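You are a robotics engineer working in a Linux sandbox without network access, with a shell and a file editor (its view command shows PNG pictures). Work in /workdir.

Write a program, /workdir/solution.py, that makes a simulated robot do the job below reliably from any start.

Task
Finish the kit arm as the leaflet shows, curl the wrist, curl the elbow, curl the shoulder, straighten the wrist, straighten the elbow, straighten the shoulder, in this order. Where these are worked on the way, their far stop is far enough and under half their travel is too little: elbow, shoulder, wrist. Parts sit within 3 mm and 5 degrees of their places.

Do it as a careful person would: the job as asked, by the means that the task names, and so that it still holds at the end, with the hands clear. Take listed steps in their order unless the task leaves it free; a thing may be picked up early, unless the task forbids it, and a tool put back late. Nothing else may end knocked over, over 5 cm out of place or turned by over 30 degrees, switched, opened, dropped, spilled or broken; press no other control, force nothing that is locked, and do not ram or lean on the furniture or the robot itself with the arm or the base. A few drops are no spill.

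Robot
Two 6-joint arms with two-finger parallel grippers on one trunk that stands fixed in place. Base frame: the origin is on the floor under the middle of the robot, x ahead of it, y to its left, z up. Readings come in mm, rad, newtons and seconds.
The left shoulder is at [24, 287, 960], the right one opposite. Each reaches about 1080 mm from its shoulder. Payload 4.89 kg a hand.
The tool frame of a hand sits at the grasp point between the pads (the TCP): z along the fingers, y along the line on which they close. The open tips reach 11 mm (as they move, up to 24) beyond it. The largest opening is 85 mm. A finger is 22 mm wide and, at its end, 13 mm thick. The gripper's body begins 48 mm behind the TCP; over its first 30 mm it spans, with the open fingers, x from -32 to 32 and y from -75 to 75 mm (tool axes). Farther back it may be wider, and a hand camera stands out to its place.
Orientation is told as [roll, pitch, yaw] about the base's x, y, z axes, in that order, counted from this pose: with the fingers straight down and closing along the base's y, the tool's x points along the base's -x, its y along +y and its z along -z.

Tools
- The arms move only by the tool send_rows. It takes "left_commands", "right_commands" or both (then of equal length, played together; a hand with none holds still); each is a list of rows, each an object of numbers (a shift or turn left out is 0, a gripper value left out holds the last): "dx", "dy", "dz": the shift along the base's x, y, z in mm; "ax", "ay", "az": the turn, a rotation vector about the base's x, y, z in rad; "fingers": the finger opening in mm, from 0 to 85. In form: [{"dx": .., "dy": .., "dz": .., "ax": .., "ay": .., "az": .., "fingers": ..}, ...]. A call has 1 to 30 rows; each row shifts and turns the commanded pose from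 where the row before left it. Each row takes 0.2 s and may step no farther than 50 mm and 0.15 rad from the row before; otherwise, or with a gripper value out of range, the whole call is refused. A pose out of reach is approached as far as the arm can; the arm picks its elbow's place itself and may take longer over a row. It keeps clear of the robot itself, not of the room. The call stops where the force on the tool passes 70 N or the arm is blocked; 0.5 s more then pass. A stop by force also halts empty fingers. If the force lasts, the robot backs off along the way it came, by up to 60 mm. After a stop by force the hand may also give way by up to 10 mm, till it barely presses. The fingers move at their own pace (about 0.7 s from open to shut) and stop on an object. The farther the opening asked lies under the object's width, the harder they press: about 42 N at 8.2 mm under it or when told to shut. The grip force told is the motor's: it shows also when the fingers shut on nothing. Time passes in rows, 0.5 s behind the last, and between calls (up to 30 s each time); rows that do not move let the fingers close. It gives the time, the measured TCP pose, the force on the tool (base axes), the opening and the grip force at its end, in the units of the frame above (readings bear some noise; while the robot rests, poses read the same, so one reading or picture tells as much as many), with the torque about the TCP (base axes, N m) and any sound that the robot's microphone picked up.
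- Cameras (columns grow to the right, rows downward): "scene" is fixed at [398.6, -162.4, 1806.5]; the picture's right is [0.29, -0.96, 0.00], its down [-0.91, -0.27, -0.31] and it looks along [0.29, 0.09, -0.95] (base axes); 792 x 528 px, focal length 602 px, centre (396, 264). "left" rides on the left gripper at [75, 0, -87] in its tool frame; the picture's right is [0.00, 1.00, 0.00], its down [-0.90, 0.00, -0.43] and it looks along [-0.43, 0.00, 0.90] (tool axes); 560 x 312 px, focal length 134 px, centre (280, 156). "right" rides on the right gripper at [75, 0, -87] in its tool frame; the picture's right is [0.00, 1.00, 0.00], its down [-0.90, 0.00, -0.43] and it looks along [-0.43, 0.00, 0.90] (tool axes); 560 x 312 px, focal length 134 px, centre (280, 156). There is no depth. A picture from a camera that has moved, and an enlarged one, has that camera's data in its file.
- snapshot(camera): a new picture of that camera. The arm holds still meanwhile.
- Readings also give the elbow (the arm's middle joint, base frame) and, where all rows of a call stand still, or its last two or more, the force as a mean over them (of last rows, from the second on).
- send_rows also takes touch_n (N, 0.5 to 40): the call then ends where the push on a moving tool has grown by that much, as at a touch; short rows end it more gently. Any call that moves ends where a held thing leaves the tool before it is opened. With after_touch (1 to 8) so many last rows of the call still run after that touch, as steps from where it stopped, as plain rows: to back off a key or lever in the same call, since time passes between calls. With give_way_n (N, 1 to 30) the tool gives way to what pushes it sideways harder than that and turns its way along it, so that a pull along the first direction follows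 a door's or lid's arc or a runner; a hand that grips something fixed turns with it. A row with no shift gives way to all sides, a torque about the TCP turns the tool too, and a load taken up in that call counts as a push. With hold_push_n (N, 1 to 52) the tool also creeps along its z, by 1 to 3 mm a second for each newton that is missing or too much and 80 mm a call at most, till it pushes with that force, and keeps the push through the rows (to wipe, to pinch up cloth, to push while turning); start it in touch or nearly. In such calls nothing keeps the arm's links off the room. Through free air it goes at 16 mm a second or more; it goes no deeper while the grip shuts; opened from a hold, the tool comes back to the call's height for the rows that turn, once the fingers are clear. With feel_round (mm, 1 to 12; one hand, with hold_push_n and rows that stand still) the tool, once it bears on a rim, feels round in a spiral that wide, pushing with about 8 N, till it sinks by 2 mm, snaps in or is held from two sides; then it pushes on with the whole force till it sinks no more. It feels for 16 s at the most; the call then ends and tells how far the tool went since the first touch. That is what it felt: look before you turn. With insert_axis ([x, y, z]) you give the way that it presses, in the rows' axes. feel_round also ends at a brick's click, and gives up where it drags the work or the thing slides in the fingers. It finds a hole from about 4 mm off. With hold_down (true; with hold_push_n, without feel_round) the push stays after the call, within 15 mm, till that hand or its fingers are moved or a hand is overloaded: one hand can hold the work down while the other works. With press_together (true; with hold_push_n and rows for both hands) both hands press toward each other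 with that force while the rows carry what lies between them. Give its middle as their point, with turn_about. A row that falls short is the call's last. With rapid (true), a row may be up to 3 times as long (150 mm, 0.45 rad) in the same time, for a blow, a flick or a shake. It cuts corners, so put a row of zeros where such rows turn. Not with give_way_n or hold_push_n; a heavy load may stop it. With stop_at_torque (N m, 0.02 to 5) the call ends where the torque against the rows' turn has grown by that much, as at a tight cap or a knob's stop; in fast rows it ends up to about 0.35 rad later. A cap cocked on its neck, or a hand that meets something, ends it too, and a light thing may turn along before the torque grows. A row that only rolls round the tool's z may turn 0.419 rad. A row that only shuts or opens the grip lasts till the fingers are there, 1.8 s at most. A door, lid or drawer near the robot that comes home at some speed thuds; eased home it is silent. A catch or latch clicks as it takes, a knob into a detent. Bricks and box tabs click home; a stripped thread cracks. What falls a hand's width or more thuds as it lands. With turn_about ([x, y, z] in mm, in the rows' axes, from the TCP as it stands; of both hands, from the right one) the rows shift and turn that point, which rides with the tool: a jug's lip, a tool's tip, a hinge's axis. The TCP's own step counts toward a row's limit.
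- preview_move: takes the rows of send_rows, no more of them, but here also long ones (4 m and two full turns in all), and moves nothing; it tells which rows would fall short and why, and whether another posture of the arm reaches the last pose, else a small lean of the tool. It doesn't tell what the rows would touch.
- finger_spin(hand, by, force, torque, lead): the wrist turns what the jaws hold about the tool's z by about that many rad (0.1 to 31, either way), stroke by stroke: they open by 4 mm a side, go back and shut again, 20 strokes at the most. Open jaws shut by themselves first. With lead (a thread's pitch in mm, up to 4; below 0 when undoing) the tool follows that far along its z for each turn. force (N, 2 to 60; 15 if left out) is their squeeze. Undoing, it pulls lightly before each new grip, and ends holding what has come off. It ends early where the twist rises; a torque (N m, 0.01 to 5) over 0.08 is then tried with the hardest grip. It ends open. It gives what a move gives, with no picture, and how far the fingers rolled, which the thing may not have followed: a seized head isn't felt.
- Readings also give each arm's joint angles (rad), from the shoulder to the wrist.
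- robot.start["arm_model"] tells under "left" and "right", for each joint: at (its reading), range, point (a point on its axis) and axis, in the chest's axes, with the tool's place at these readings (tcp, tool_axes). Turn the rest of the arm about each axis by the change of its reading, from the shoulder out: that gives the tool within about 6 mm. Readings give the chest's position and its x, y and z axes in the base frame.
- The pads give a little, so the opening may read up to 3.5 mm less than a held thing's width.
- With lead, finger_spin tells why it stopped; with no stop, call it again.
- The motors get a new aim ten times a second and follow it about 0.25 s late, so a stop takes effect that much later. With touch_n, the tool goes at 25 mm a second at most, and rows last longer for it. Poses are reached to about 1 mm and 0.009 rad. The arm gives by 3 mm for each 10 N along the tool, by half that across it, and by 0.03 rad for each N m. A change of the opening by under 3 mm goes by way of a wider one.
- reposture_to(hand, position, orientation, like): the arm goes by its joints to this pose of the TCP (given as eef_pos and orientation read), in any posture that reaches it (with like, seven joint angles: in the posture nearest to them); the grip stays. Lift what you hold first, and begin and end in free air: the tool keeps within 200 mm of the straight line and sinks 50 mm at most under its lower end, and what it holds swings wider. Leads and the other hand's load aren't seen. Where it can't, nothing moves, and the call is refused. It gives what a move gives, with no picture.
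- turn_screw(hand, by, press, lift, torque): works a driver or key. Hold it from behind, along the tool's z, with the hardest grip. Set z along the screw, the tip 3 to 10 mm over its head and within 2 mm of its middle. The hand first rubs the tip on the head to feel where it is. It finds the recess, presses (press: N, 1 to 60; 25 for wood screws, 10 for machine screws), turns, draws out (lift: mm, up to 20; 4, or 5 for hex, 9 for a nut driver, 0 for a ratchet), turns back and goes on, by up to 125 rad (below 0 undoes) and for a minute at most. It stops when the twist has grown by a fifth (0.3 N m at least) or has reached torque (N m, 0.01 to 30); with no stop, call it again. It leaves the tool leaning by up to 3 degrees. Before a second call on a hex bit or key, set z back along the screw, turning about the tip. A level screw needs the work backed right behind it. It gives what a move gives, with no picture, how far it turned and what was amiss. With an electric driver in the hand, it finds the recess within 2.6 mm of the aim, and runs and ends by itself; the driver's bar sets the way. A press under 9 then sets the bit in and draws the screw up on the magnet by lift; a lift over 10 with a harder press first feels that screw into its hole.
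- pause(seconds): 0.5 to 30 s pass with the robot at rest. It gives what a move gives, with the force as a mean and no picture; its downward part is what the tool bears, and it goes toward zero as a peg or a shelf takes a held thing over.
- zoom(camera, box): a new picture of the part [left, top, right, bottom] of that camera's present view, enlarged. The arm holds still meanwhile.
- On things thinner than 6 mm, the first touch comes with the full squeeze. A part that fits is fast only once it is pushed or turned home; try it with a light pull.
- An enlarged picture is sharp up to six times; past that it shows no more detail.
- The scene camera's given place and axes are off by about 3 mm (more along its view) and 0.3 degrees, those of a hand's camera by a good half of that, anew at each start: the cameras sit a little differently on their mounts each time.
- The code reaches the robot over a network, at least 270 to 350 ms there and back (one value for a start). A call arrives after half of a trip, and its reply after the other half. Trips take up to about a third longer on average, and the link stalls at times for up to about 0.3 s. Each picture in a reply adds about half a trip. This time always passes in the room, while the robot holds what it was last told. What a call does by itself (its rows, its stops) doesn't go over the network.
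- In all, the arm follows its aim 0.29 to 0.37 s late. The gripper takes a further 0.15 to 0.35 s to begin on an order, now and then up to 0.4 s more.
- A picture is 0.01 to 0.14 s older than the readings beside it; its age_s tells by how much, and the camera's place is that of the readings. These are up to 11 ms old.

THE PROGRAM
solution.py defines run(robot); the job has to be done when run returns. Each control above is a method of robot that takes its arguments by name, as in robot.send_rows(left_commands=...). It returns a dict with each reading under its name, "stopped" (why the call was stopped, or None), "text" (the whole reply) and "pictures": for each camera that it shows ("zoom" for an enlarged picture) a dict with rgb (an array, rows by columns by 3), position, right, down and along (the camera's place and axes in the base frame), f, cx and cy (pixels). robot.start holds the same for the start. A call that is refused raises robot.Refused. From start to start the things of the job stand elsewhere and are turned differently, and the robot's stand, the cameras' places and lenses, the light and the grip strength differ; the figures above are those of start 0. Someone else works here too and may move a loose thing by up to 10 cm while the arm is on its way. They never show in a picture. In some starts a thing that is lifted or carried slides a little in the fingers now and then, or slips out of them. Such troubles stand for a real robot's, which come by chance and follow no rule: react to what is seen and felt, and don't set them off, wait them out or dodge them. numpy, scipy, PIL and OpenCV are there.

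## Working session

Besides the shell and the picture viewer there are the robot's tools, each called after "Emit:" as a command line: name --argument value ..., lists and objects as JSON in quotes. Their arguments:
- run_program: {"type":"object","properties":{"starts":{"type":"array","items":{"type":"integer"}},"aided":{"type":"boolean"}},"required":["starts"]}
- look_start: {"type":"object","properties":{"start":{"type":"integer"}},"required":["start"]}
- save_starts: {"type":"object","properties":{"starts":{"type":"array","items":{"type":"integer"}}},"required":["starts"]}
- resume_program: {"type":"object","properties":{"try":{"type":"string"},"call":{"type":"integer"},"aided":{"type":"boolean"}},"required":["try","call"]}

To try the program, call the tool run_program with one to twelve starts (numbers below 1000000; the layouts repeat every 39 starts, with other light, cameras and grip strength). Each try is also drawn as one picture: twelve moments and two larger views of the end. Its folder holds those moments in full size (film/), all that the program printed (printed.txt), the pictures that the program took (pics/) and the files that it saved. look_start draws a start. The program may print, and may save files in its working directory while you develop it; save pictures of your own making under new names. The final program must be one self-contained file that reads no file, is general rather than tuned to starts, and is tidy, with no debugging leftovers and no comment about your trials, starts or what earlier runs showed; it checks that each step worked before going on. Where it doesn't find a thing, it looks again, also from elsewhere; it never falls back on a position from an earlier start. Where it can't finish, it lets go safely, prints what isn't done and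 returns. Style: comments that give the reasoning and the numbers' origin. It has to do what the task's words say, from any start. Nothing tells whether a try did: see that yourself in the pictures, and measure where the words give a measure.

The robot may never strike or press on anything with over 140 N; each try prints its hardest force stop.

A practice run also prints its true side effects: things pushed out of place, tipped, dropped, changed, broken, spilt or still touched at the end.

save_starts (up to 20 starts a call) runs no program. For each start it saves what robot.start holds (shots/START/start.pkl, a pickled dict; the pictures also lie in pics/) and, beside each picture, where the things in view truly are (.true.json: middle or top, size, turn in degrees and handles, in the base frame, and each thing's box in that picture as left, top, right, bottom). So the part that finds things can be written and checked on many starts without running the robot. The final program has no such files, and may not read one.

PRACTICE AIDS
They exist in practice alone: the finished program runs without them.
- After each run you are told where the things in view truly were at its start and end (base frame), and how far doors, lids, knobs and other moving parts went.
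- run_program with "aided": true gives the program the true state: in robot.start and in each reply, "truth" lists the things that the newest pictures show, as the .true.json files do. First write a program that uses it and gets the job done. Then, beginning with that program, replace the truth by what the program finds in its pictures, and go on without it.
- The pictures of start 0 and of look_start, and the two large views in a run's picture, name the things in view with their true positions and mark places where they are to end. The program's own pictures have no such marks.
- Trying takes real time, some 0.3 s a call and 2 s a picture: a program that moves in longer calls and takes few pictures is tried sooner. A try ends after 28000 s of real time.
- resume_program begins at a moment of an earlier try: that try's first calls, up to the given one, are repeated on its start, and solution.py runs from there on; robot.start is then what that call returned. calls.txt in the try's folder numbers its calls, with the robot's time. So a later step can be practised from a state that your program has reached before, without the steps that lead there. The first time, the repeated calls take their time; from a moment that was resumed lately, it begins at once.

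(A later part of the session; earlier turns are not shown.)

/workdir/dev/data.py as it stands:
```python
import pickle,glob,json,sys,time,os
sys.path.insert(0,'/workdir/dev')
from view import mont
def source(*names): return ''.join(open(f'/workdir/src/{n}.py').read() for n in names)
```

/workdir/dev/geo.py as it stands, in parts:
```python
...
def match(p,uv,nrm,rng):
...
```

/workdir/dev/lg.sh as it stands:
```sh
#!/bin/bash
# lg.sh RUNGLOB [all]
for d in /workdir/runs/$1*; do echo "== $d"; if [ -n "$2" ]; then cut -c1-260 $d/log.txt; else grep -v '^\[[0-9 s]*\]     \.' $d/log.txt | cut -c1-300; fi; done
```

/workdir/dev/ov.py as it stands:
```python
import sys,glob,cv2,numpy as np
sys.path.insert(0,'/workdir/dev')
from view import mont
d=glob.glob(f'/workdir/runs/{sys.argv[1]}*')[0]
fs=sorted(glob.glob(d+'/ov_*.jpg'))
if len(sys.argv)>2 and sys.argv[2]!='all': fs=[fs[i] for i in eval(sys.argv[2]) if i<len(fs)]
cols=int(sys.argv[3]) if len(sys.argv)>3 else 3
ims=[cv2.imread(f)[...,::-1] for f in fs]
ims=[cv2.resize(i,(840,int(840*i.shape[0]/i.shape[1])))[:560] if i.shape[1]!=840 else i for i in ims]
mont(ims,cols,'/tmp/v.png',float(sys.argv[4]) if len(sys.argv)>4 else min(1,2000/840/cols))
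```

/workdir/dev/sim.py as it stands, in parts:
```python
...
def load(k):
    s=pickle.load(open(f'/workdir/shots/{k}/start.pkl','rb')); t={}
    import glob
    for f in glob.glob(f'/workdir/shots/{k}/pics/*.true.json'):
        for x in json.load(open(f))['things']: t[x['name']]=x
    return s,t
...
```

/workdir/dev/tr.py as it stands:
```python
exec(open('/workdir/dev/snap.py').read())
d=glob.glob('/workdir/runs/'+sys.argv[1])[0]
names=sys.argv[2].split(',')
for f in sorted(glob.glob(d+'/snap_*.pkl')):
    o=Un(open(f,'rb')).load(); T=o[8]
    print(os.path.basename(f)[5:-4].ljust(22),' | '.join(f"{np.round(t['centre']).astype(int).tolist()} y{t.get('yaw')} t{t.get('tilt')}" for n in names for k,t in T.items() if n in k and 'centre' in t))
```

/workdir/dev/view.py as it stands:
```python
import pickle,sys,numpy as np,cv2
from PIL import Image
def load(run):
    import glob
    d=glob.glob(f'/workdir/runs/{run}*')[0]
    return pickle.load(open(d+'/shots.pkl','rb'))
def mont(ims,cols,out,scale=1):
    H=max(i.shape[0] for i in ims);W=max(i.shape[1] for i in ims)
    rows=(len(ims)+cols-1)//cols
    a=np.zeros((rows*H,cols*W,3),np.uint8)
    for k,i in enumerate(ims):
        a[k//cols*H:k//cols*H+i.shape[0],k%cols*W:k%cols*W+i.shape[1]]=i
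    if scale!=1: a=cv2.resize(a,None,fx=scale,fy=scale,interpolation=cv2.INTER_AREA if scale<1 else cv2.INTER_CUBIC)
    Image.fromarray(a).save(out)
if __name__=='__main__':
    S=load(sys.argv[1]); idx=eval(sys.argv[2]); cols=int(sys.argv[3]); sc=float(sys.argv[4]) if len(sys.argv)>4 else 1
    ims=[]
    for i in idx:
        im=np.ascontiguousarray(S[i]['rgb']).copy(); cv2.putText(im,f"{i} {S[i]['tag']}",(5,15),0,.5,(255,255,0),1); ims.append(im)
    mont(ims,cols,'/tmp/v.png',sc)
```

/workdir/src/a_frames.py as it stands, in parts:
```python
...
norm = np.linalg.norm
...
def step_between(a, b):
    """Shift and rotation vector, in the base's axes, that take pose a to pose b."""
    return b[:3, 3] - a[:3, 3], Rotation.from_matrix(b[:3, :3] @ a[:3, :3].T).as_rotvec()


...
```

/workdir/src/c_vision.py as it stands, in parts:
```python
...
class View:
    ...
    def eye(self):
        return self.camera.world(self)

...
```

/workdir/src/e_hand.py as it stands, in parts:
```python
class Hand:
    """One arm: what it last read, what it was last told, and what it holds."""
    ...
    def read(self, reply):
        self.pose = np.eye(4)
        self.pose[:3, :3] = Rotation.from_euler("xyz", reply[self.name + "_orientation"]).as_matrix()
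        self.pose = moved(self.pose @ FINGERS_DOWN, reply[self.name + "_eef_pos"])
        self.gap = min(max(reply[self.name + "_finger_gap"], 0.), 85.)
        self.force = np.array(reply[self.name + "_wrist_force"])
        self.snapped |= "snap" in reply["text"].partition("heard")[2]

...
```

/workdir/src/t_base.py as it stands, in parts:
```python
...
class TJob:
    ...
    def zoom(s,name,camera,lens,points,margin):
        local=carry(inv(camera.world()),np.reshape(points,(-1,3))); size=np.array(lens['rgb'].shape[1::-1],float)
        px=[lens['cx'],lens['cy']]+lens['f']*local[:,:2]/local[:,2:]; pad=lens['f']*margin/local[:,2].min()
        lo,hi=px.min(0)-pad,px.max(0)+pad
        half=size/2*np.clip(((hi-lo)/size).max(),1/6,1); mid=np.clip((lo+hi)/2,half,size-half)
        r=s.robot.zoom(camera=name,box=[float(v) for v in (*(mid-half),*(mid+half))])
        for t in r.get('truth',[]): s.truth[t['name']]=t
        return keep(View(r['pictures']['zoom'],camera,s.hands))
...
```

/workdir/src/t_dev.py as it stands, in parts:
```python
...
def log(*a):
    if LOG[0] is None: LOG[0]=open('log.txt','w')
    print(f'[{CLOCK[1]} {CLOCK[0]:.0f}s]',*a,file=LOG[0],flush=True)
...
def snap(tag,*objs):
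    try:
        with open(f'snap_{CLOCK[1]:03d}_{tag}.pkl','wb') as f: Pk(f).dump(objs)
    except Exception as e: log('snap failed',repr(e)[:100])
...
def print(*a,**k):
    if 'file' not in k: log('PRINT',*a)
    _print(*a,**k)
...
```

```bash
cd /workdir; head -12 runs/017_start0/calls.txt; ls runs/017_start0/pics | sed -n '1,12p'; cat runs/017_start0/pics/$(ls runs/017_start0/pics | grep zoom.json | sed -n 20p) | head -c 700; cat > dev/y2.py <<'E'
import sys,glob,json,re,numpy as np
np.set_printoptions(suppress=True,precision=1,linewidth=200)
for d in sys.argv[1:]:
    zs=[int(l.split()[0]) for l in open(d+'/calls.txt') if 'zoom' in l]; fs=sorted(glob.glob(d+'/pics/*zoom.json'))
    rd={}
    for l in open(d+'/log.txt'):
        m=re.match(r'\[(\d+) \d+s\]     \. ([lr]) .*?\[([-\d. ,]+)\] F',l)
        if m: rd[int(m[1])]=(m[2],np.array(eval(m[3].join('[]'))))
    out={'l':[],'r':[]}
    for z,f in zip(zs,fs):
        j=json.load(open(f)); p=np.array(j['position']); R=np.array([j[a] for a in('right','down','along')])
        if p[2]>1700: continue
        k=max([n for n in rd if n<z],default=None)
        if k is None: continue
        h,q=rd[k]
        if abs(np.linalg.norm(q-p)-115)>8: continue
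        a=np.radians(25.5); M=np.array([[0,-np.cos(a),-np.sin(a)],[1,0,0],[0,-np.sin(a),np.cos(a)]])
        out[h].append((z,z-k,M@R@(p-q),np.degrees(np.arctan2(R[0,1],R[0,0])),(M@R).T))
    for h in out:
        if not out[h]: continue
        V=np.array([o[2] for o in out[h]]); print(d,h,len(V),'mean',V.mean(0),'sd',V.std(0))
        if len(sys.argv)==2:
            for o in out[h][:26]: print('  ',o[0],o[1],o[2],round(o[3]))
E
python dev/y2.py runs/017_start0; python dev/y2.py runs/017_*
```

```text
1 0.3 s zoom
2 0.9 s zoom
3 3.6 s send_rows
4 5.8 s send_rows
5 6.2 s zoom
6 11.1 s zoom
7 11.7 s zoom
8 12.2 s zoom
9 12.7 s zoom
10 13.2 s zoom
11 13.7 s zoom
12 14.2 s zoom
000_left.json
000_left.png
000_right.json
000_right.png
000_scene.json
000_scene.png
001_zoom.json
001_zoom.png
002_zoom.json
002_zoom.png
006_zoom.json
006_zoom.png
{"position": [714.8, 66.1, 1039.1], "right": [0.3446, 0.9387, -0.0039], "down": [0.8477, -0.3095, 0.4308], "along": [0.4032, -0.1518, -0.9024], "f": 457.3, "cx": 298.8, "cy": 223.1, "age_s": 0.027}runs/017_start0 l 9 mean [ 75.5  -0.3 -87.7] sd [0.4 0.3 0.1]
   14 1 [ 75.5  -0.3 -87.9] 70
   15 2 [ 75.5  -0.3 -87.9] 70
   17 1 [ 75.8   0.1 -87.7] 140
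   18 2 [ 75.9   0.1 -87.7] 140
   20 1 [ 74.8  -0.5 -87.5] 20
   21 2 [ 74.8  -0.5 -87.5] 20
   23 1 [ 75.6  -0.6 -87.8] 86
   32 1 [ 75.7  -0.3 -87.6] 90
   43 1 [ 75.9  -0.8 -87.6] 90
runs/017_start0 r 129 mean [ 74.5  -0.8 -87.5] sd [0.9 0.9 0.2]
   46 1 [ 73.6  -0.8 -87.6] 70
   47 2 [ 73.5  -0.8 -87.6] 70
   49 1 [ 75.4  -1.5 -87.6] 140
   50 2 [ 75.4  -1.5 -87.5] 140
   52 1 [ 73.6   0.7 -87.2] 20
   53 2 [ 73.6   0.7 -87.2] 20
   56 1 [ 76.1   1.6 -87.5] -87
   58 1 [ 76.2   1.2 -87.2] -87
   67 1 [ 73.7   1.1 -87.5] 0
   73 1 [ 73.9   1.5 -87.2] 0
   75 1 [ 74.    1.2 -87.7] 0
   83 1 [ 73.9   1.  -87.7] 0
   107 1 [ 74.2   1.2 -88.1] 0
   130 1 [ 73.6   1.1 -87.9] 1
   156 1 [ 76.2  -1.4 -87.4] -180
   162 1 [ 76.2  -1.3 -87.6] -180
   170 1 [ 73.8   1.2 -87.5] 0
   193 1 [ 73.9   1.4 -87.4] 0
   217 1 [ 73.8   1.  -87.5] 0
   242 1 [ 76.3  -1.4 -87.4] 180
   248 1 [ 76.4  -1.2 -87.5] -180
   250 1 [ 76.1  -1.1 -87.7] 180
   260 1 [ 73.9   1.  -87.5] 1
   263 1 [ 76.3  -0.9 -87.9] 180
   269 1 [ 76.6  -1.  -87.5] 180
   271 1 [ 76.3  -1.  -87.5] 180
runs/017_start0 l 9 mean [ 75.5  -0.3 -87.7] sd [0.4 0.3 0.1]
runs/017_start0 r 129 mean [ 74.5  -0.8 -87.5] sd [0.9 0.9 0.2]
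runs/017_start1 l 43 mean [ 75.   -0.5 -87.6] sd [0.5 0.3 0.2]
runs/017_start10 l 18 mean [ 74.7  -0.2 -87.6] sd [0.5 0.4 0.2]
runs/017_start10 r 65 mean [ 74.5   0.3 -87.4] sd [0.8 0.9 0.2]
runs/017_start11 l 25 mean [ 74.8   0.4 -87.5] sd [0.5 0.4 0.3]
runs/017_start11 r 33 mean [ 75.7   0.5 -87.7] sd [0.7 1.1 0.4]
runs/017_start12 l 32 mean [ 75.5  -0.2 -87.7] sd [0.4 0.5 0.2]
runs/017_start15 l 44 mean [ 63.7   9.9 -79.9] sd [34.3 32.8 24. ]
runs/017_start15 r 16 mean [ 67.6 -22.7 -69.4] sd [ 6.8 39.2 35.4]
runs/017_start4 l 24 mean [ 74.7  -0.5 -87.6] sd [0.5 0.6 0.3]
runs/017_start4 r 35 mean [ 74.3   0.3 -87. ] sd [1.2 1.2 0.5]
runs/017_start7 l 46 mean [ 74.8   0.2 -87.5] sd [0.6 0.5 0.4]
```

```bash
cd /workdir; cat > dev/y3.py <<'E'
exec(open('/workdir/dev/snap.py').read())
np.set_printoptions(suppress=True,precision=2,linewidth=200)
class R: pass
N=None; rows=[]
for f in sorted(glob.glob('/workdir/shots/*/start.pkl')):
    r=R(); r.start=pickle.load(open(f,'rb'))
    for h in('left','right'):
        H=Hand(r,h); t=H.camera.told
        if N is None: N=t
        m=r.start['arm_model'][h]
        rows.append([*t[:3,3],*np.degrees(step_between(N,t)[1]),*r.start[h+'_orientation'],*(np.array(m['tcp'])+r.start['chest position']-r.start[h+'_eef_pos'])])
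rows=np.array(rows); print(rows[:10]); print(rows.mean(0),rows.std(0)); print(r.start['text'][:900])
E
python dev/y3.py; grep -n "zoom" src/t*.py | head; grep -rn "keys()" runs/00[2-5]*/printed.txt | head -3; head -c 1500 runs/002_start0/printed.txt
```

```text
[[ 75.7   -0.4  -87.5    0.     0.     0.     0.     0.     0.     0.3    0.     0.  ]
 [ 73.9   -1.   -87.4   -0.03   0.01   0.03   0.     0.     0.     0.1    0.    -0.1 ]
 [ 75.9   -0.1  -87.7   -0.06   0.09   0.16   0.     0.     0.     0.2    0.2    0.3 ]
 [ 74.4   -1.3  -87.2   -0.06   0.1    0.17   0.     0.     0.     0.3    0.3    0.  ]
 [ 75.1   -0.9  -87.7    0.02   0.09  -0.     0.     0.     0.     0.    -0.1   -0.1 ]
 [ 73.62   0.5  -87.65  -0.03   0.12  -0.01   0.    -0.     0.     0.2    0.2   -0.2 ]
 [ 74.2    0.   -87.7   -0.05   0.04   0.08   0.     0.     0.     0.2   -0.1    0.1 ]
 [ 75.     1.4  -87.7   -0.05   0.02   0.07   0.     0.     0.     0.4   -0.2    0.2 ]
 [ 75.6    0.1  -87.9   -0.1   -0.01   0.09   0.     0.     0.     0.1    0.3   -0.1 ]
 [ 74.1   -1.4  -87.3   -0.09  -0.01   0.07   0.     0.     0.     0.     0.1   -0.4 ]]
[ 74.8    0.04 -87.62  -0.07   0.04   0.06   0.    -0.     0.     0.07   0.04   0.  ] [0.96 0.88 0.18 0.04 0.04 0.05 0.   0.   0.   0.15 0.19 0.15]
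t: 0.0
left_eef_pos: [516.4, 218.7, 1208.0]
left_orientation: [0.0, 0.0, 0.0]
left_wrist_force: [0.9, 0.0, -0.3]
left_ft_torque: [0.01, -0.01, 0.01]
left_finger_gap: 85.1
left_grip_force: 0.0
left_joint angles: [0.143, -0.016, 0.0, 1.419, 1.405, 1.571, 0.143]
left_elbow: [52.6, 413.2, 1386.2]
right_eef_pos: [586.7, -246.2, 1170.2]
right_orientation: [0.0, 0.0, 0.0]
right_wrist_force: [0.0, -0.9, 0.1]
right_ft_torque: [-0.02, -0.02, 0.01]
right_finger_gap: 84.9
right_grip_force: 0.0
right_joint angles: [0.075, 0.112, 0.0, 1.382, 1.494, 1.571, 0.075]
right_elbow: [107.6, -408.1, 1383.1]
chest position: [0.1, -0.1, 959.9]
chest axes: [[1.0, 0.0, 0.0], [0.0, 1.0, 0.0], [0.0, 0.0, 1.0]]
src/t5.py:15:        v=j.zoom(name,camera,lens,pts,0); VIEWS[-1]['tag']=tag
src/t6.py:13:    r=robot.zoom(camera='left',box=[100,100,300,250]); print(r.keys())
src/t_base.py:27:    def zoom(s,name,camera,lens,points,margin):
src/t_base.py:32:        r=s.robot.zoom(camera=name,box=[float(v) for v in (*(mid-half),*(mid+half))])
src/t_base.py:34:        return keep(View(r['pictures']['zoom'],camera,s.hands))
{'stopped': None, 'text': 't: 0.0\nleft_eef_pos: [439.3, 178.4, 1234.9]\nleft_orientation: [0.0, 0.0, 0.0]\nleft_wrist_force: [0.1, 0.1, -0.9]\nleft_ft_torque: [0.01, 0.03, 0.02]\nleft_finger_gap: 84.9\nleft_grip_force: 0.1\nleft_joint angles: [0.264, -0.12, 0.0, 1.447, 1.326, 1.571, 0.265]\nleft_elbow: [9.6, 427.9, 1385.1]\nright_eef_pos: [497.2, -259.0, 1222.1]\nright_orientation: [0.0, 0.0, 0.0]\nright_wrist_force: [0.5, 0.4, -0.5]\nright_ft_torque: [0.0, 0.01, 0.03]\nright_finger_gap: 85.3\nright_grip_force: 0.1\nright_joint angles: [0.061, -0.089, 0.0, 1.452, 1.363, 1.571, 0.061]\nright_elbow: [22.3, -415.0, 1384.8]\nchest position: [0.1, -0.0, 960.1]\nchest axes: [[1.0, 0.0, 0.0], [0.0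, 1.0, 0.0], [0.0, 0.0, 1.0]]', 't': 0.0, 'left_eef_pos': [439.3, 178.4, 1234.9], 'left_orientation': [0.0, 0.0, 0.0], 'left_wrist_force': [0.1, 0.1, -0.9], 'left_ft_torque': [0.01, 0.03, 0.02], 'left_finger_gap': 84.9, 'left_grip_force': 0.1, 'left_joint angles': [0.264, -0.12, 0.0, 1.447, 1.326, 1.571, 0.265], 'left_elbow': [9.6, 427.9, 1385.1], 'right_eef_pos': [497.2, -259.0, 1222.1], 'right_orientation': [0.0, 0.0, 0.0], 'right_wrist_force': [0.5, 0.4, -0.5], 'right_ft_torque': [0.0, 0.01, 0.03], 'right_finger_gap': 85.3, 'right_grip_force': 0.1, 'right_joint angles': [0.061, -0.089, 0.0, 1.452, 1.363, 1.571, 0.061], 'right_elbow': [22.3, -415.0, 1384.8], 'chest position': [0.1, -0.0, 960.1], 'chest axes': [[1.0, 0.0, 0.0], [0.0, 1.0, 0.0], [0.0, 0.0, 1.0]], 'truth': [{'name': 'green 
```

```bash
cd /workdir; grep -h "dict_keys" runs/*/printed.txt | head -2; cat >> dev/y2.py <<'E'
        A=np.vstack([np.hstack([o[4],np.eye(3)]) for o in out[h]]); b=np.concatenate([o[4]@o[2] for o in out[h]])
        A=A[:,:5]; x=np.linalg.lstsq(A,b,rcond=None)[0]; print('    tool',x[:3],'base',x[3:],'res',np.round((b-A@x).reshape(-1,3).std(0),2))
E
python dev/y2.py runs/017_start{0,1,10,11,12,4,7} | grep -v mean
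```

```text
dict_keys(['stopped', 'text', '2.08 times; it has an f, cx and cy of its own', 'truth', 'pictures'])
    tool [ 75.2   0.1 -87.7] base [-0.5 -0.5] res [0.1 0.2 0.1]
    tool [ 75.1   0.1 -87.5] base [ 1.1 -1.2] res [0.2 0.3 0.2]
    tool [ 75.   -0.1 -87.5] base [-0.6 -0.1] res [0.2 0.2 0.2]
    tool [ 75.1   0.1 -87.7] base [ 0.1 -0.8] res [0.1 0.2 0.1]
    tool [ 75.1   0.1 -87.5] base [1.3 0.4] res [0.1 0.1 0.2]
    tool [ 75.    0.  -87.7] base [ 0.8 -0.1] res [0.1 0.2 0.2]
    tool [ 75.1  -0.  -87.5] base [-0.3  1.5] res [0.1 0.2 0.2]
    tool [ 75.2  -0.  -87.7] base [-0.6 -0.3] res [0.2 0.1 0.2]
    tool [ 74.9   0.1 -87.8] base [-0.2 -1. ] res [0.2 0.2 0.3]
    tool [ 75.   -0.1 -87.6] base [ 2.  -0.4] res [0.1 0.2 0.2]
    tool [ 75.1  -0.1 -87.7] base [ 0.8 -0.3] res [0.2 0.2 0.1]
```

```bash
cd /workdir; dev/lg.sh 017_start12 | grep -v 'search\|approach\|free_hand' | cut -c1-170 | sed -n '6,40p'; python dev/tr.py 017_start12 board | cut -c1-80 | uniq -f1
```

```text
[21 52s] plan battery ->  left w37/49 t[0, 0] h9.0/0  cpu 0
[23 58s] confirm battery ->  True err [-1.5 -0.2  0.1] yaw -0.4 tilt 0/0 share 0.19 ov15-15 cpu 1
[28 71s] pick_up battery ->  gap 37.0  cpu 0
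[29 74s] PRINT the left hand was stopped: stopped in row 11 (left hand): the held thing left the tool; the commanded pose is now the measured one
[36 86s] changed_areas ->  [[644.0, 77.0], [521.0, 89.0]] share 0.19 ov16-18 cpu 0
[40 98s] inspect battery ->  True err [-0.7 -0.4  0.4] yaw 0.3 tilt 24/23 share 0.25 ov19-20 cpu 8
[40 98s] locate battery ->  err [-0.7 -0.4  0.4] yaw 0.3 tilt 24/23 share 0.25 ov16-20 cpu 9
[40 98s] plan battery ->  left w68/80 t[7, 30] h9.0/0 REGRIP  cpu 4
[42 115s] confirm battery ->  True err [-0.7 -0.7 -0.1] yaw 0.3 tilt 24/23 share 0.09 ov21-21 cpu 1
[50 132s] pick_up battery ->  gap 68.0  cpu 0
[52 136s] measure_load ->  moved -0.0 -0.1 0.2 | 0.4 0.1 0.0 err [-1.5 -0.4  0.7] yaw -0.1 tilt 0/0 angles 0.0/0.0 0.0/0.0 0.0/0.0 kit 656.0 -1.5 741.5 | 0.0 -0.0 -0.0 sh
[56 146s] set_down battery ->    cpu 1
[56 146s] plan battery ->  left w37/49 t[0, 0] h9.0/0  cpu 0
[58 150s] confirm battery ->  True err [-0.4 -0.4  0.8] yaw -0.1 tilt 0/0 share 0.05 ov23-23 cpu 1
[66 167s] pick_up battery ->  gap 37.1  cpu 0
[69 173s] measure_load ->  moved 0.9 -0.2 -1.2 | -0.3 -0.4 -0.3 err [-0.9 -1.  -1. ] yaw -0.2 tilt 1/0 angles 0.0/0.0 0.0/0.0 0.0/0.0 kit 657.5 -0.4 741.5 | 0.0 -0.0 -0.0
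[77 186s] press battery ->  0.8 0.2 2.7 | -0.2 0.0 -0.1 snapped False  cpu 0
[77 186s] press_home battery ->  True at 0.8 0.2 2.7 | -0.2 0.0 -0.1  cpu 0
[80 189s] check_seat battery left ->  True at 0.5 0.1 -0.2 | 0.3 0.3 0.0 err [-0.7 -0.3  0.3] yaw -0.0 tilt 0/0 share 0.86 ov25-25 cpu 0
[80 189s] mount battery ->    cpu 25
[80 189s] plan servo board ->  left w46/58 t[10, 10] h5.0/-0  cpu 0
[83 200s] confirm servo board ->  True err [-0.8  0.3 -0.2] yaw -0.4 tilt 0/0 share 0.22 ov26-26 cpu 1
[89 215s] pick_up servo board ->  gap 46.2  cpu 0
[90 222s] PRINT the left hand was stopped: stopped in row 30 (left hand): the held thing left the tool; the commanded pose is now the measured one
[99 233s] changed_areas ->  [[537.0, 89.0], [512.0, 201.0], [709.0, 115.0], [673.0, 117.0]] share 0.22 ov27-31 cpu 0
[103 248s] inspect servo board ->  True err [-0.6 -0.2  1.8] yaw 0.0 tilt 178/180 share 0.26 ov32-33 cpu 14
[103 248s] locate servo board ->  err [-0.6 -0.2  1.8] yaw 0.0 tilt 178/180 share 0.26 ov27-33 cpu 18
[103 248s] plan servo board -> FAIL Trouble('there is no way to grip the servo board')   cpu 3
[103 248s] PRINT there is no way to grip the servo board
[109 269s] changed_areas ->  [[537.0, 89.0], [512.0, 200.0], [709.0, 115.0], [672.0, 116.0]] share 0.26 ov34-38 cpu 0
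[113 284s] inspect servo board ->  True err [-0.7 -0.2  2.1] yaw 0.0 tilt 178/180 share 0.30 ov39-40 cpu 15
[113 284s] locate servo board ->  err [-0.7 -0.2  2.1] yaw 0.0 tilt 178/180 share 0.30 ov34-40 cpu 19
[113 284s] plan servo board -> FAIL Trouble('there is no way to grip the servo board')   cpu 3
[113 284s] PRINT there is no way to grip the servo board
[118 307s] changed_areas ->  [[537.0, 89.0], [512.0, 201.0], [709.0, 115.0]] share 0.30 ov41-44 cpu 0
005_find_kit           [508, 194, 751] y120.0 t0
012_take_stock         [508, 194, 751] y120.0 t0
021_survey             [508, 194, 751] y120.0 t0
023_confirm            [508, 194, 751] y120.0 t0
036_changed_areas      [508, 194, 751] y120.0 t0
040_inspect            [508, 194, 751] y120.0 t0
052_measure_load       [508, 194, 751] y120.0 t0
058_confirm            [508, 194, 751] y120.0 t0
069_measure_load       [508, 194, 751] y120.0 t0
080_check_seat         [508, 194, 751] y120.0 t0
083_confirm            [508, 194, 751] y120.0 t0
099_changed_areas      [551, 87, 751] y-43.0 t180
103_inspect            [551, 87, 751] y-43.0 t180
109_changed_areas      [551, 87, 751] y-43.0 t180
113_inspect            [551, 87, 751] y-43.0 t180
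118_changed_areas      [551, 87, 751] y-43.0 t180
122_inspect            [551, 87, 751] y-43.0 t180
127_changed_areas      [551, 87, 751] y-43.0 t180
131_inspect            [551, 87, 751] y-43.0 t180
137_changed_areas      [551, 87, 751] y-43.0 t180
141_inspect            [551, 87, 751] y-43.0 t180
146_changed_areas      [551, 87, 751] y-43.0 t180
150_inspect            [551, 87, 751] y-43.0 t180
155_changed_areas      [551, 87, 751] y-43.0 t180
159_inspect            [551, 87, 751] y-43.0 t180
164_changed_areas      [551, 87, 751] y-43.0 t180
168_inspect            [551, 87, 751] y-43.0 t180
```

```bash
cd /workdir; dev/lg.sh 017_start15 | grep -v 'search\|approach\|free_hand' | cut -c1-150 | sed -n '18,100p'; python dev/tr.py 017_start15 receiver,white | cut -c1-100 | uniq -f1
```

```text
[121 318s] locate receiver ->  err [ 0.4  0.4 -1.4] yaw -0.2 tilt 1/0 share 0.54 ov26-39 cpu 47
[126 330s] changed_areas ->  [[669.0, -66.0], [539.0, 153.0], [578.0, 37.0]] share 0.54 ov40-43 cpu 0
[130 341s] inspect claw servo ->  False err [-608.   252.  -742.4] yaw 83.0 tilt 0/0 share 0.21 ov44-45 cpu 8
[147 373s] inspect claw servo ->  True err [ 0.1  0.3 -2.1] yaw 0.7 tilt 0/0 share 0.32 ov46-47 cpu 10
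[147 373s] locate claw servo ->  err [ 0.1  0.3 -2.1] yaw 0.7 tilt 0/0 share 0.32 ov40-47 cpu 27
[151 388s] changed_areas ->  [[667.0, -67.0], [579.0, 35.0]] share 0.32 ov48-50 cpu 0
[168 436s] inspect claw ->  True err [ 0.7 -0.3 -0.1] yaw 0.3 tilt 0/0 share 0.21 ov51-52 cpu 17
[168 436s] locate claw ->  err [ 0.7 -0.3 -0.1] yaw 0.3 tilt 0/0 share 0.21 ov48-52 cpu 46
[168 436s] take_stock ->  battery True err [ 0.9 -0.4  0.3] yaw 0.5 tilt 0/0; servo board True err [ 0.6 -0.1 -0.3] yaw 0.1 tilt 1/0; receiver True er
[168 436s] plan battery ->  left w37/49 t[0, 0] h5.0/0  cpu 0
[170 456s] confirm battery ->  True err [ 0.9 -0.3  0.5] yaw 0.5 tilt 0/0 share 0.04 ov53-53 cpu 1
[176 469s] pick_up battery ->  gap 37.2  cpu 0
[179 476s] measure_load ->  moved -0.3 0.2 -0.8 | 0.5 0.1 -0.1 err [ 1.  -0.9 -1.5] yaw -0.6 tilt 0/1 angles 0.0/0.0 0.0/0.0 0.0/0.0 kit 708.9 -50.1 7
[183 482s] PRINT the left hand was stopped: stopped in row 1 (left hand): the held thing left the tool; the commanded pose is now the measured one
[190 495s] inspect battery ->  True err [ 5.9 -0.   0.1] yaw -0.2 tilt 10/0 share 0.47 ov55-56 cpu 8
[190 495s] locate battery ->  err [ 5.9 -0.   0.1] yaw -0.2 tilt 10/0 share 0.47 ov55-56 cpu 8
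[190 495s] plan battery ->  left w68/80 t[0, 10] h5.0/0  cpu 0
[192 506s] confirm battery ->  True err [ 6.2 -0.   0.3] yaw -0.1 tilt 10/0 share 0.08 ov57-57 cpu 1
[196 517s] pick_up battery ->  gap 68.2  cpu 0
[199 521s] measure_load ->  moved -0.0 -6.4 -0.0 | -20.8 -0.0 0.0 err [ 2.7 -0.3 -2. ] yaw -0.1 tilt 21/10 angles 0.0/0.0 0.0/0.0 0.0/0.0 kit 708.1 -5
[207 532s] press battery ->  -0.2 2.4 3.1 | 0.4 -0.0 0.0 snapped False  cpu 0
[207 532s] press_home battery ->  True at -0.2 2.4 3.1 | 0.4 -0.0 0.0  cpu 0
[210 537s] check_seat battery left ->  True at 0.2 0.1 -0.3 | 0.7 -0.1 0.2 err [ 1.1 -0.5  0.4] yaw 0.2 tilt 1/0 share 0.82 ov59-59 cpu 0
[210 537s] mount battery ->    cpu 12
[210 537s] plan servo board ->  left w60/72 t[21, 20] h4.0/-0  cpu 0
[212 542s] confirm servo board ->  True err [ 0.3  0.  -0.1] yaw -0.2 tilt 1/0 share 0.11 ov60-60 cpu 1
[218 556s] pick_up servo board ->  gap 60.1  cpu 0
[221 562s] measure_load ->  moved 0.1 -0.1 0.6 | -0.6 -0.3 0.0 err [ 0.4 -0.6 -0.3] yaw 0.3 tilt 1/1 angles 0.0/0.0 0.0/0.0 0.0/0.0 kit 708.4 -50.5 74
[230 574s] press servo board ->  -0.1 0.1 -0.3 | 0.1 -0.1 -0.2 snapped True  cpu 0
[230 574s] press_home servo board ->  True at -0.1 0.1 -0.3 | 0.1 -0.1 -0.2  cpu 0
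[233 579s] check_seat servo board left ->  True at 0.0 0.0 0.0 | 0.0 0.0 0.0 err [ 0.1 -0.3  0.2] yaw 0.1 tilt 0/0 share 0.77 ov62-62 cpu 0
[233 579s] mount servo board ->    cpu 3
[233 579s] plan receiver ->  right w36/48 t[21, 20] h5.0/-6  cpu 1
[243 607s] survey ->  kit 708.8 -48.6 741.6 | -0.0 -0.0 0.0 true [708.0, -50.0, 827.0] cam -1.6 -0.8 1.9 | -0.1 -0.0 -0.0 share 0.70 ov63-68 cpu 7
[246 619s] confirm receiver ->  True err [ 1.2  3.2 -1.4] yaw -0.6 tilt 1/0 share 0.11 ov69-69 cpu 0
[246 619s] plan receiver ->  right w36/48 t[19, 20] h5.0/-6  cpu 1
[248 622s] confirm receiver ->  True err [ 1.2  2.9 -1.3] yaw -0.1 tilt 1/0 share 0.09 ov70-70 cpu 0
[252 633s] pick_up receiver ->  gap 36.0  cpu 0
[255 637s] measure_load servo board ->  moved -0.0 5.8 2.6 | 30.0 -0.1 0.2 err [0.8 2.6 0.3] yaw -0.0 tilt 30/1 angles 0.0/0.0 0.0/0.0 0.0/0.0 kit 709
[270 658s] press receiver ->  -0.8 -0.9 -1.0 | -0.2 -0.2 -0.2 snapped False  cpu 0
[281 675s] press receiver ->  -1.4 -1.1 -6.4 | -0.2 -0.3 -0.7 snapped False  cpu 0
[281 675s] press_home receiver ->  False at -1.4 -1.1 -6.4 | -0.2 -0.3 -0.7  cpu 0
[283 677s] measure_load servo board ->  moved -0.8 6.2 -6.4 | 24.1 -0.2 0.2 err [ 3.4  1.6 -9.9] yaw 0.3 tilt 6/40 angles 0.0/0.0 0.0/0.0 0.0/0.0 kit 
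[294 692s] press receiver ->  -0.3 -0.9 -7.3 | -0.2 -0.1 -0.0 snapped False  cpu 0
[301 702s] press receiver ->  -0.3 -0.9 -7.6 | -0.2 -0.1 -0.0 snapped False  cpu 0
[301 702s] press_home receiver ->  False at -0.3 -0.9 -7.6 | -0.2 -0.1 -0.0  cpu 0
[303 704s] measure_load servo board ->  moved -1.1 9.1 -11.8 | 25.2 -0.6 0.2 err [ -0.3   1.6 -13.2] yaw 0.0 tilt 1/26 angles 0.0/0.0 0.0/0.0 0.0/0.0 
[316 722s] press receiver ->  0.1 0.6 -7.9 | 0.2 0.1 0.1 snapped False  cpu 0
[321 730s] press receiver ->  -0.6 0.2 -7.6 | 0.2 0.1 0.1 snapped False  cpu 0
[321 730s] press_home receiver ->  False at -0.6 0.2 -7.6 | 0.2 0.1 0.1  cpu 0
[322 732s] PRINT the receiver does not go in
[325 736s] measure_load ->  moved -1.7 7.4 -14.8 | 20.3 -0.4 0.8 err [ 0.4  0.3 -8.5] yaw 0.2 tilt 5/24 angles 0.0/0.0 0.0/0.0 0.0/0.0 kit 709.8 -47.4
[329 747s] set_down receiver ->    cpu 1
[329 747s] plan receiver -> FAIL Trouble('there is no way to grip the receiver')   cpu 7
[329 747s] PRINT there is no way to grip the receiver
[338 760s] changed_areas ->  [[667.0, -34.0], [688.0, -0.0], [574.0, -163.0], [603.0, -45.0], [659.0, 31.0], [615.0, -76.0], [640.0, -4.0]] share 0.43
[342 774s] inspect receiver ->  False err [-5.7 -2.1 -7.2] yaw 0.1 tilt 0/0 share 0.00 ov81-82 cpu 7
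[346 790s] inspect receiver ->  False err [-5.7 -2.1 -7.2] yaw 0.1 tilt 0/0 share 0.18 ov83-84 cpu 7
[350 806s] inspect receiver ->  False err [-5.7 -2.1 -7.2] yaw 0.1 tilt 0/0 share 0.03 ov85-86 cpu 7
[359 826s] inspect receiver ->  True err [ 0.5  0.2 -2.8] yaw 0.0 tilt 3/0 share 0.41 ov87-88 cpu 7
[359 826s] locate receiver ->  err [ 0.5  0.2 -2.8] yaw 0.0 tilt 3/0 share 0.41 ov75-88 cpu 32
[359 826s] plan receiver ->  right w16/28 t[3, 0] h5.0/0  cpu 0
[361 838s] confirm receiver ->  True err [-0.6  1.  -2.5] yaw -0.3 tilt 3/0 share 0.09 ov89-89 cpu 1
[361 838s] plan receiver ->  right w16/28 t[3, 0] h5.0/0  cpu 0
[363 841s] confirm receiver ->  True err [-0.4  1.  -2.3] yaw -0.1 tilt 3/0 share 0.08 ov90-90 cpu 1
[363 841s] plan receiver ->  right w16/28 t[3, 0] h5.0/0  cpu 0
[365 844s] confirm receiver ->  True err [-0.7  1.1 -2.1] yaw -0.2 tilt 3/0 share 0.07 ov91-91 cpu 1
[365 844s] plan receiver ->  right w16/28 t[3, 0] h5.0/0  cpu 0
[367 846s] confirm receiver ->  True err [-0.4  1.  -1.9] yaw -0.1 tilt 3/0 share 0.10 ov92-92 cpu 1
[367 846s] plan receiver ->  right w16/28 t[3, 0] h5.0/0  cpu 0
[369 849s] confirm receiver ->  True err [-0.5  1.4 -1.7] yaw -0.0 tilt 3/0 share 0.10 ov93-93 cpu 1
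[369 849s] PRINT the receiver looks different each time
[369 849s] plan receiver ->  right w16/28 t[3, 0] h5.0/0  cpu 0
[371 852s] confirm receiver ->  True err [-0.4  1.3 -1.6] yaw -0.1 tilt 3/0 share 0.08 ov94-94 cpu 1
[371 852s] plan receiver ->  right w16/28 t[3, 0] h5.0/0  cpu 0
[373 854s] confirm receiver ->  True err [-0.4  1.5 -1.5] yaw -0.1 tilt 3/0 share 0.08 ov95-95 cpu 1
[373 854s] plan receiver ->  right w16/28 t[3, 0] h5.0/0  cpu 0
[375 857s] confirm receiver ->  True err [-0.6  1.4 -1.4] yaw -0.1 tilt 3/0 share 0.11 ov96-96 cpu 1
[375 857s] plan receiver ->  right w16/28 t[3, 0] h5.0/0  cpu 0
[377 860s] confirm receiver ->  True err [-0.6  1.8 -1.3] yaw -0.1 tilt 3/0 share 0.07 ov97-97 cpu 1
[377 860s] plan receiver ->  right w16/28 t[3, 0] h5.0/0  cpu 0
[379 862s] confirm receiver ->  True err [-0.6  1.5 -1.2] yaw -0.1 tilt 3/0 share 0.09 ov98-98 cpu 1
[387 878s] pick_up receiver ->  gap 16.2  cpu 0
005_find_kit           [656, 157, 750] y-90.0 t0 | [558, -119, 768] y-62.0 t0
014_changed_areas      [656, 157, 750] y-90.0 t0 | [558, -119, 768] y-62.0 t0
023_survey             [656, 157, 750] y-90.0 t0 | [558, -119, 768] y-62.0 t0
040_inspect            [656, 157, 750] y-90.0 t0 | [558, -119, 768] y-62.0 t0
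047_changed_areas      [656, 157, 750] y-90.0 t0 | [558, -119, 768] y-62.0 t0
051_inspect            [656, 157, 750] y-90.0 t0 | [558, -119, 768] y-62.0 t0
092_changed_areas      [656, 157, 750] y-90.0 t0 | [558, -119, 768] y-62.0 t0
096_inspect            [656, 157, 750] y-90.0 t0 | [558, -119, 768] y-62.0 t0
1006_changed_areas     [673, 50, 774] y-90.0 t1 | [804, 37, 755] y178.0 t90
100_inspect            [656, 157, 750] y-90.0 t0 | [558, -119, 768] y-62.0 t0
1015_inspect           [673, 50, 774] y-90.0 t1 | [804, 37, 755] y178.0 t90
104_inspect            [656, 157, 750] y-90.0 t0 | [558, -119, 768] y-62.0 t0
1053_inspect           [673, 50, 774] y-90.0 t1 | [804, 37, 755] y178.0 t90
121_inspect            [656, 157, 750] y-90.0 t0 | [558, -119, 768] y-62.0 t0
126_changed_areas      [656, 157, 750] y-90.0 t0 | [558, -119, 768] y-62.0 t0
130_inspect            [656, 157, 750] y-90.0 t0 | [558, -119, 768] y-62.0 t0
151_changed_areas      [656, 157, 750] y-90.0 t0 | [558, -119, 768] y-62.0 t0
168_inspect            [656, 157, 750] y-90.0 t0 | [558, -119, 768] y-62.0 t0
179_measure_load       [656, 157, 750] y-90.0 t0 | [558, -119, 768] y-62.0 t0
190_inspect            [656, 157, 750] y-90.0 t0 | [558, -119, 768] y-62.0 t0
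199_measure_load       [656, 157, 750] y-90.0 t0 | [558, -119, 768] y-62.0 t0
210_check_seat         [656, 157, 750] y-90.0 t0 | [558, -119, 768] y-62.0 t0
212_confirm            [656, 157, 750] y-90.0 t0 | [558, -119, 768] y-62.0 t0
221_measure_load       [656, 157, 750] y-90.0 t0 | [558, -119, 768] y-62.0 t0
233_check_seat         [656, 157, 750] y-90.0 t0 | [558, -119, 768] y-62.0 t0
243_survey             [656, 157, 750] y-90.0 t0 | [558, -119, 768] y-62.0 t0
246_confirm            [656, 157, 750] y-90.0 t0 | [558, -119, 768] y-62.0 t0
255_measure_load       [673, 53, 799] y-90.0 t1 | [558, -119, 768] y-62.0 t0
283_measure_load       [675, 55, 804] y-90.0 t40 | [558, -119, 768] y-62.0 t0
303_measure_load       [676, 55, 806] y-90.0 t26 | [558, -119, 768] y-62.0 t0
325_measure_load       [578, 71, 823] y-90.0 t24 | [558, -119, 768] y-62.0 t0
338_changed_areas      [580, 71, 750] y-90.0 t0 | [558, -119, 768] y-62.0 t0
342_inspect            [580, 71, 750] y-90.0 t0 | [558, -119, 768] y-62.0 t0
390_measure_load       [672, 49, 797] y-90.0 t3 | [558, -119, 768] y-62.0 t0
393_measure_load       [570, 67, 811] y90.0 t10 | [558, -119, 768] y-62.0 t0
399_confirm            [571, 65, 750] y90.0 t0 | [558, -119, 768] y-62.0 t0
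409_measure_load       [674, 49, 796] y-90.0 t1 | [558, -119, 768] y-62.0 t0
422_check_seat         [673, 50, 774] y-90.0 t1 | [558, -119, 768] y-62.0 t0
425_confirm            [673, 50, 774] y-90.0 t1 | [558, -119, 768] y-62.0 t0
439_measure_load       [673, 50, 774] y-90.0 t1 | [558, -119, 768] y-62.0 t0
477_check_seat         [673, 50, 774] y-90.0 t1 | [558, -119, 768] y-62.0 t0
480_confirm            [673, 50, 774] y-90.0 t1 | [558, -119, 768] y-62.0 t0
491_measure_load       [673, 50, 774] y-90.0 t1 | [708, -48, 1073] y90.0 t1
519_inspect            [673, 50, 774] y-90.0 t1 | [804, 37, 755] y178.0 t90
525_changed_areas      [673, 50, 774] y-90.0 t1 | [804, 37, 755] y178.0 t90
534_inspect            [673, 50, 774] y-90.0 t1 | [804, 37, 755] y178.0 t90
621_changed_areas      [673, 50, 774] y-90.0 t1 | [804, 37, 755] y178.0 t90
630_inspect            [673, 50, 774] y-90.0 t1 | [804, 37, 755] y178.0 t90
658_changed_areas      [673, 50, 774] y-90.0 t1 | [804, 37, 755] y178.0 t90
667_inspect            [673, 50, 774] y-90.0 t1 | [804, 37, 755] y178.0 t90
697_changed_areas      [673, 50, 774] y-90.0 t1 | [804, 37, 755] y178.0 t90
706_inspect            [673, 50, 774] y-90.0 t1 | [804, 37, 755] y178.0 t90
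740_changed_areas      [673, 50, 774] y-90.0 t1 | [804, 37, 755] y178.0 t90
749_inspect            [673, 50, 774] y-90.0 t1 | [804, 37, 755] y178.0 t90
830_changed_areas      [673, 50, 774] y-90.0 t1 | [804, 37, 755] y178.0 t90
839_inspect            [673, 50, 774] y-90.0 t1 | [804, 37, 755] y178.0 t90
918_changed_areas      [673, 50, 774] y-90.0 t1 | [804, 37, 755] y178.0 t90
927_inspect            [673, 50, 774] y-90.0 t1 | [804, 37, 755] y178.0 t90
```

```bash
cd /workdir; dev/lg.sh 017_start15 | cut -c1-230 | sed -n '1,12p'; dev/lg.sh 017_start1/ | grep -v 'search\|approach\|free_hand' | cut -c1-150 | sed -n '20,44p'; python dev/ov.py 017_start15 "[2,3,4,5]" 2 0.9
```

```text
== /workdir/runs/017_start15
[5 6s] find_kit ->  kit 711.1 -51.5 738.6 | 0.0 -0.0 0.2 true [708.0, -50.0, 827.0] cam 0.0 -0.0 0.0 | -0.0 -0.0 0.0 share 0.29 ov0-2 cpu 17
[12 6s]   search battery 9.3s [(0.75, 758, 78, 748, 1.0), (0.75, 747, 78, 748, 1.0), (0.51, 596, 3, 748, 1.0), (0.49, 596, 2, 748, 1.0)] true [580.0, -48.0, 751.0]
[12 6s]   search servo board 4.6s [(0.76, 525, -90, 748, 1.0), (0.69, 546, -85, 748, 1.0), (0.69, 546, -84, 748, 1.0), (0.68, 557, -113, 748, 1.0)] true [594.0, 179.0, 751.0]
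[12 6s]   search receiver 1.9s [(0.63, 574, 188, 746, 1.0), (0.62, 504, 172, 746, 1.0), (0.59, 576, 188, 746, 1.0), (0.49, 520, -71, 746, 1.0)] true [656.0, 157.0, 750.0]
[12 6s]   search claw servo 1.2s [(0.62, 514, -58, 754, 1.0), (0.59, 511, -44, 754, 1.0), (0.59, 515, -58, 754, 1.0), (0.56, 520, -61, 754, 1.0)] true [608.0, -252.0, 758.0]
[12 6s]   search claw 4.7s [(0.62, 509, -125, 765, 1.0), (0.59, 692, 184, 765, 1.0), (0.58, 508, -149, 765, 1.0), (0.57, 693, 182, 765, 1.0)] true [558.0, -119.0, 768.0]
[14 40s] changed_areas ->  [] share 0.20 ov3-3 cpu 0
[23 59s] survey ->  kit 708.5 -50.5 741.7 | 0.0 -0.0 0.0 true [708.0, -50.0, 827.0] cam 1.9 -1.1 -2.4 | -0.1 -0.1 0.1 share 0.83 ov4-9 cpu 5
[36 65s]   search battery 16.5s [(1.93, 583, -48, 746, 1.0), (1.89, 583, -48, 746, 1.0), (1.77, 583, -48, 744, -1.0), (1.77, 583, -48, 747, -1.0)] true [580.0, -48.0, 751.0]
[40 91s] inspect battery ->  True err [ 0.9 -0.4  0.3] yaw 0.5 tilt 0/0 share 0.21 ov10-11 cpu 7
[40 91s] locate battery ->  err [ 0.9 -0.4  0.3] yaw 0.5 tilt 0/0 share 0.21 ov3-11 cpu 26
== /workdir/runs/017_start1/ov_015.jpg
== /workdir/runs/017_start1/ov_016.jpg
== /workdir/runs/017_start1/ov_017.jpg
== /workdir/runs/017_start1/ov_018.jpg
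== /workdir/runs/017_start1/ov_019.jpg
== /workdir/runs/017_start1/ov_020.jpg
== /workdir/runs/017_start1/ov_021.jpg
== /workdir/runs/017_start1/ov_022.jpg
== /workdir/runs/017_start1/ov_023.jpg
== /workdir/runs/017_start1/ov_024.jpg
== /workdir/runs/017_start1/ov_025.jpg
== /workdir/runs/017_start1/ov_026.jpg
== /workdir/runs/017_start1/ov_027.jpg
== /workdir/runs/017_start1/ov_028.jpg
== /workdir/runs/017_start1/ov_029.jpg
== /workdir/runs/017_start1/ov_030.jpg
== /workdir/runs/017_start1/ov_031.jpg
== /workdir/runs/017_start1/ov_032.jpg
== /workdir/runs/017_start1/ov_033.jpg
== /workdir/runs/017_start1/ov_034.jpg
== /workdir/runs/017_start1/ov_035.jpg
== /workdir/runs/017_start1/ov_036.jpg
== /workdir/runs/017_start1/ov_037.jpg
== /workdir/runs/017_start1/ov_038.jpg
== /workdir/runs/017_start1/ov_039.jpggrep: /workdir/runs/017_start1/calls.txt/log.txt: Not a directory
grep: /workdir/runs/017_start1/film/log.txt: No such file or directory
grep: /workdir/runs/017_start1/film.png/log.txt: Not a directory
grep: /workdir/runs/017_start1/log.txt/log.txt: Not a directory
grep: /workdir/runs/017_start1/ov_000.jpg/log.txt: Not a directory
grep: /workdir/runs/017_start1/ov_001.jpg/log.txt: Not a directory
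grep: /workdir/runs/017_start1/ov_002.jpg/log.txt: Not a directory
grep: /workdir/runs/017_start1/ov_003.jpg/log.txt: Not a directory
grep: /workdir/runs/017_start1/ov_004.jpg/log.txt: Not a directory
grep: /workdir/runs/017_start1/ov_005.jpg/log.txt: Not a directory
grep: /workdir/runs/017_start1/ov_006.jpg/log.txt: Not a directory
grep: /workdir/runs/017_start1/ov_007.jpg/log.txt: Not a directory
grep: /workdir/runs/017_start1/ov_008.jpg/log.txt: Not a directory
grep: /workdir/runs/017_start1/ov_009.jpg/log.txt: Not a directory
grep: /workdir/runs/017_start1/ov_010.jpg/log.txt: Not a directory
grep: /workdir/runs/017_start1/ov_011.jpg/log.txt: Not a directory
grep: /workdir/runs/017_start1/ov_012.jpg/log.txt: Not a directory
grep: /workdir/runs/017_start1/ov_013.jpg/log.txt: Not a directory
grep: /workdir/runs/017_start1/ov_014.jpg/log.txt: Not a directory
grep: /workdir/runs/017_start1/ov_015.jpg/log.txt: Not a directory
grep: /workdir/runs/017_start1/ov_016.jpg/log.txt: Not a directory
grep: /workdir/runs/017_start1/ov_017.jpg/log.txt: Not a directory
grep: /workdir/runs/017_start1/ov_018.jpg/log.txt: Not a directory
grep: /workdir/runs/017_start1/ov_019.jpg/log.txt: Not a directory
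grep: /workdir/runs/017_start1/ov_020.jpg/log.txt: Not a directory
grep: /workdir/runs/017_start1/ov_021.jpg/log.txt: Not a directory
grep: /workdir/runs/017_start1/ov_022.jpg/log.txt: Not a directory
grep: /workdir/runs/017_start1/ov_023.jpg/log.txt: Not a directory
grep: /workdir/runs/017_start1/ov_024.jpg/log.txt: Not a directory
grep: /workdir/runs/017_start1/ov_025.jpg/log.txt: Not a directory
grep: /workdir/runs/017_start1/ov_026.jpg/log.txt: Not a directory
grep: /workdir/runs/017_start1/ov_027.jpg/log.txt: Not a directory
grep: /workdir/runs/017_start1/ov_028.jpg/log.txt: Not a directory
grep: /workdir/runs/017_start1/ov_029.jpg/log.txt: Not a directory
grep: /workdir/runs/017_start1/ov_030.jpg/log.txt: Not a directory
grep: /workdir/runs/017_start1/ov_031.jpg/log.txt: Not a directory
grep: /workdir/runs/017_start1/ov_032.jpg/log.txt: Not a directory
grep: /workdir/runs/017_start1/ov_033.jpg/log.txt: Not a directory
grep: /workdir/runs/017_start1/ov_034.jpg/log.txt: Not a directory
grep: /workdir/runs/017_start1/ov_035.jpg/log.txt: Not a directory
grep: /workdir/runs/017_start1/ov_036.jpg/log.txt: Not a directory
grep: /workdir/runs/017_start1/ov_037.jpg/log.txt: Not a directory
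grep: /workdir/runs/017_start1/ov_038.jpg/log.txt: Not a directory
grep: /workdir/runs/017_start1/ov_039.jpg/log.txt: Not a directory
grep: /workdir/runs/017_start1/ov_040.jpg/log.txt: Not a directory
grep: /workdir/runs/017_start1/ov_041.jpg/log.txt: Not a directory
grep: /workdir/runs/017_start1/ov_042.jpg/log.txt: Not a directory
grep: /workdir/runs/017_start1/ov_043.jpg/log.txt: Not a directory
grep: /workdir/runs/017_start1/ov_044.jpg/log.txt: Not a directory
grep: /workdir/runs/017_start1/ov_045.jpg/log.txt: Not a directory
grep: /workdir/runs/017_start1/ov_046.jpg/log.txt: Not a directory
grep: /workdir/runs/017_start1/ov_047.jpg/log.txt: Not a directory
grep: /workdir/runs/017_start1/ov_048.jpg/log.txt: Not a directory
grep: /workdir/runs/017_start1/ov_049.jpg/log.txt: Not a directory
grep: /workdir/runs/017_start1/ov_050.jpg/log.txt: Not a directory
grep: /workdir/runs/017_start1/ov_051.jpg/log.txt: Not a directory
grep: /workdir/runs/017_start1/pics/log.txt: No such file or directory
grep: /workdir/runs/017_start1/printed.txt/log.txt: Not a directory
grep: /workdir/runs/017_start1/snap_005_find_kit.pkl/log.txt: Not a directory
grep: /workdir/runs/017_start1/snap_012_take_stock.pkl/log.txt: Not a directory
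grep: /workdir/runs/017_start1/snap_021_survey.pkl/log.txt: Not a directory
grep: /workdir/runs/017_start1/snap_024_confirm.pkl/log.txt: Not a directory
grep: /workdir/runs/017_start1/snap_036_measure_load.pkl/log.txt: Not a directory
grep: /workdir/runs/017_start1/snap_046_check_seat.pkl/log.txt: Not a directory
grep: /workdir/runs/017_start1/snap_048_confirm.pkl/log.txt: Not a directory
grep: /workdir/runs/017_start1/snap_057_measure_load.pkl/log.txt: Not a directory
grep: /workdir/runs/017_start1/snap_070_check_seat.pkl/log.txt: Not a directory
grep: /workdir/runs/017_start1/snap_072_confirm.pkl/log.txt: Not a directory
grep: /workdir/runs/017_start1/snap_074_confirm.pkl/log.txt: Not a directory
grep: /workdir/runs/017_start1/snap_084_measure_load.pkl/log.txt: Not a directory
grep: /workdir/runs/017_start1/snap_106_measure_load.pkl/log.txt: Not a directory
grep: /workdir/runs/017_start1/snap_118_check_seat.pkl/log.txt: Not a directory
grep: /workdir/runs/017_start1/snap_120_confirm.pkl/log.txt: Not a directory
grep: /workdir/runs/017_start1/snap_128_measure_load.pkl/log.txt: Not a directory
grep: /workdir/runs/017_start1/snap_140_check_seat.pkl/log.txt: Not a directory
grep: /workdir/runs/017_start1/snap_142_confirm.pkl/log.txt: Not a directory
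grep: /workdir/runs/017_start1/snap_144_confirm.pkl/log.txt: Not a directory
grep: /workdir/runs/017_start1/snap_152_measure_load.pkl/log.txt: Not a directory
grep: /workdir/runs/017_start1/snap_165_measure_load.pkl/log.txt: Not a directory
grep: /workdir/runs/017_start1/snap_179_check_seat.pkl/log.txt: Not a directory
grep: /workdir/runs/017_start1/snap_182_measure_arm.pkl/log.txt: Not a directory
grep: /workdir/runs/017_start1/snap_192_measure_arm.pkl/log.txt: Not a directory
grep: /workdir/runs/017_start1/snap_203_measure_arm.pkl/log.txt: Not a directory
grep: /workdir/runs/017_start1/snap_217_measure_arm.pkl/log.txt: Not a directory
grep: /workdir/runs/017_start1/snap_228_measure_arm.pkl/log.txt: Not a directory
grep: /workdir/runs/017_start1/snap_239_measure_arm.pkl/log.txt: Not a directory
grep: /workdir/runs/017_start1/snap_252_measure_arm.pkl/log.txt: Not a directory
grep: /workdir/runs/017_start1/snap_264_measure_arm.pkl/log.txt: Not a directory
grep: /workdir/runs/017_start1/snap_275_measure_arm.pkl/log.txt: Not a directory
grep: /workdir/runs/017_start1/solution.py/log.txt: Not a directory
```

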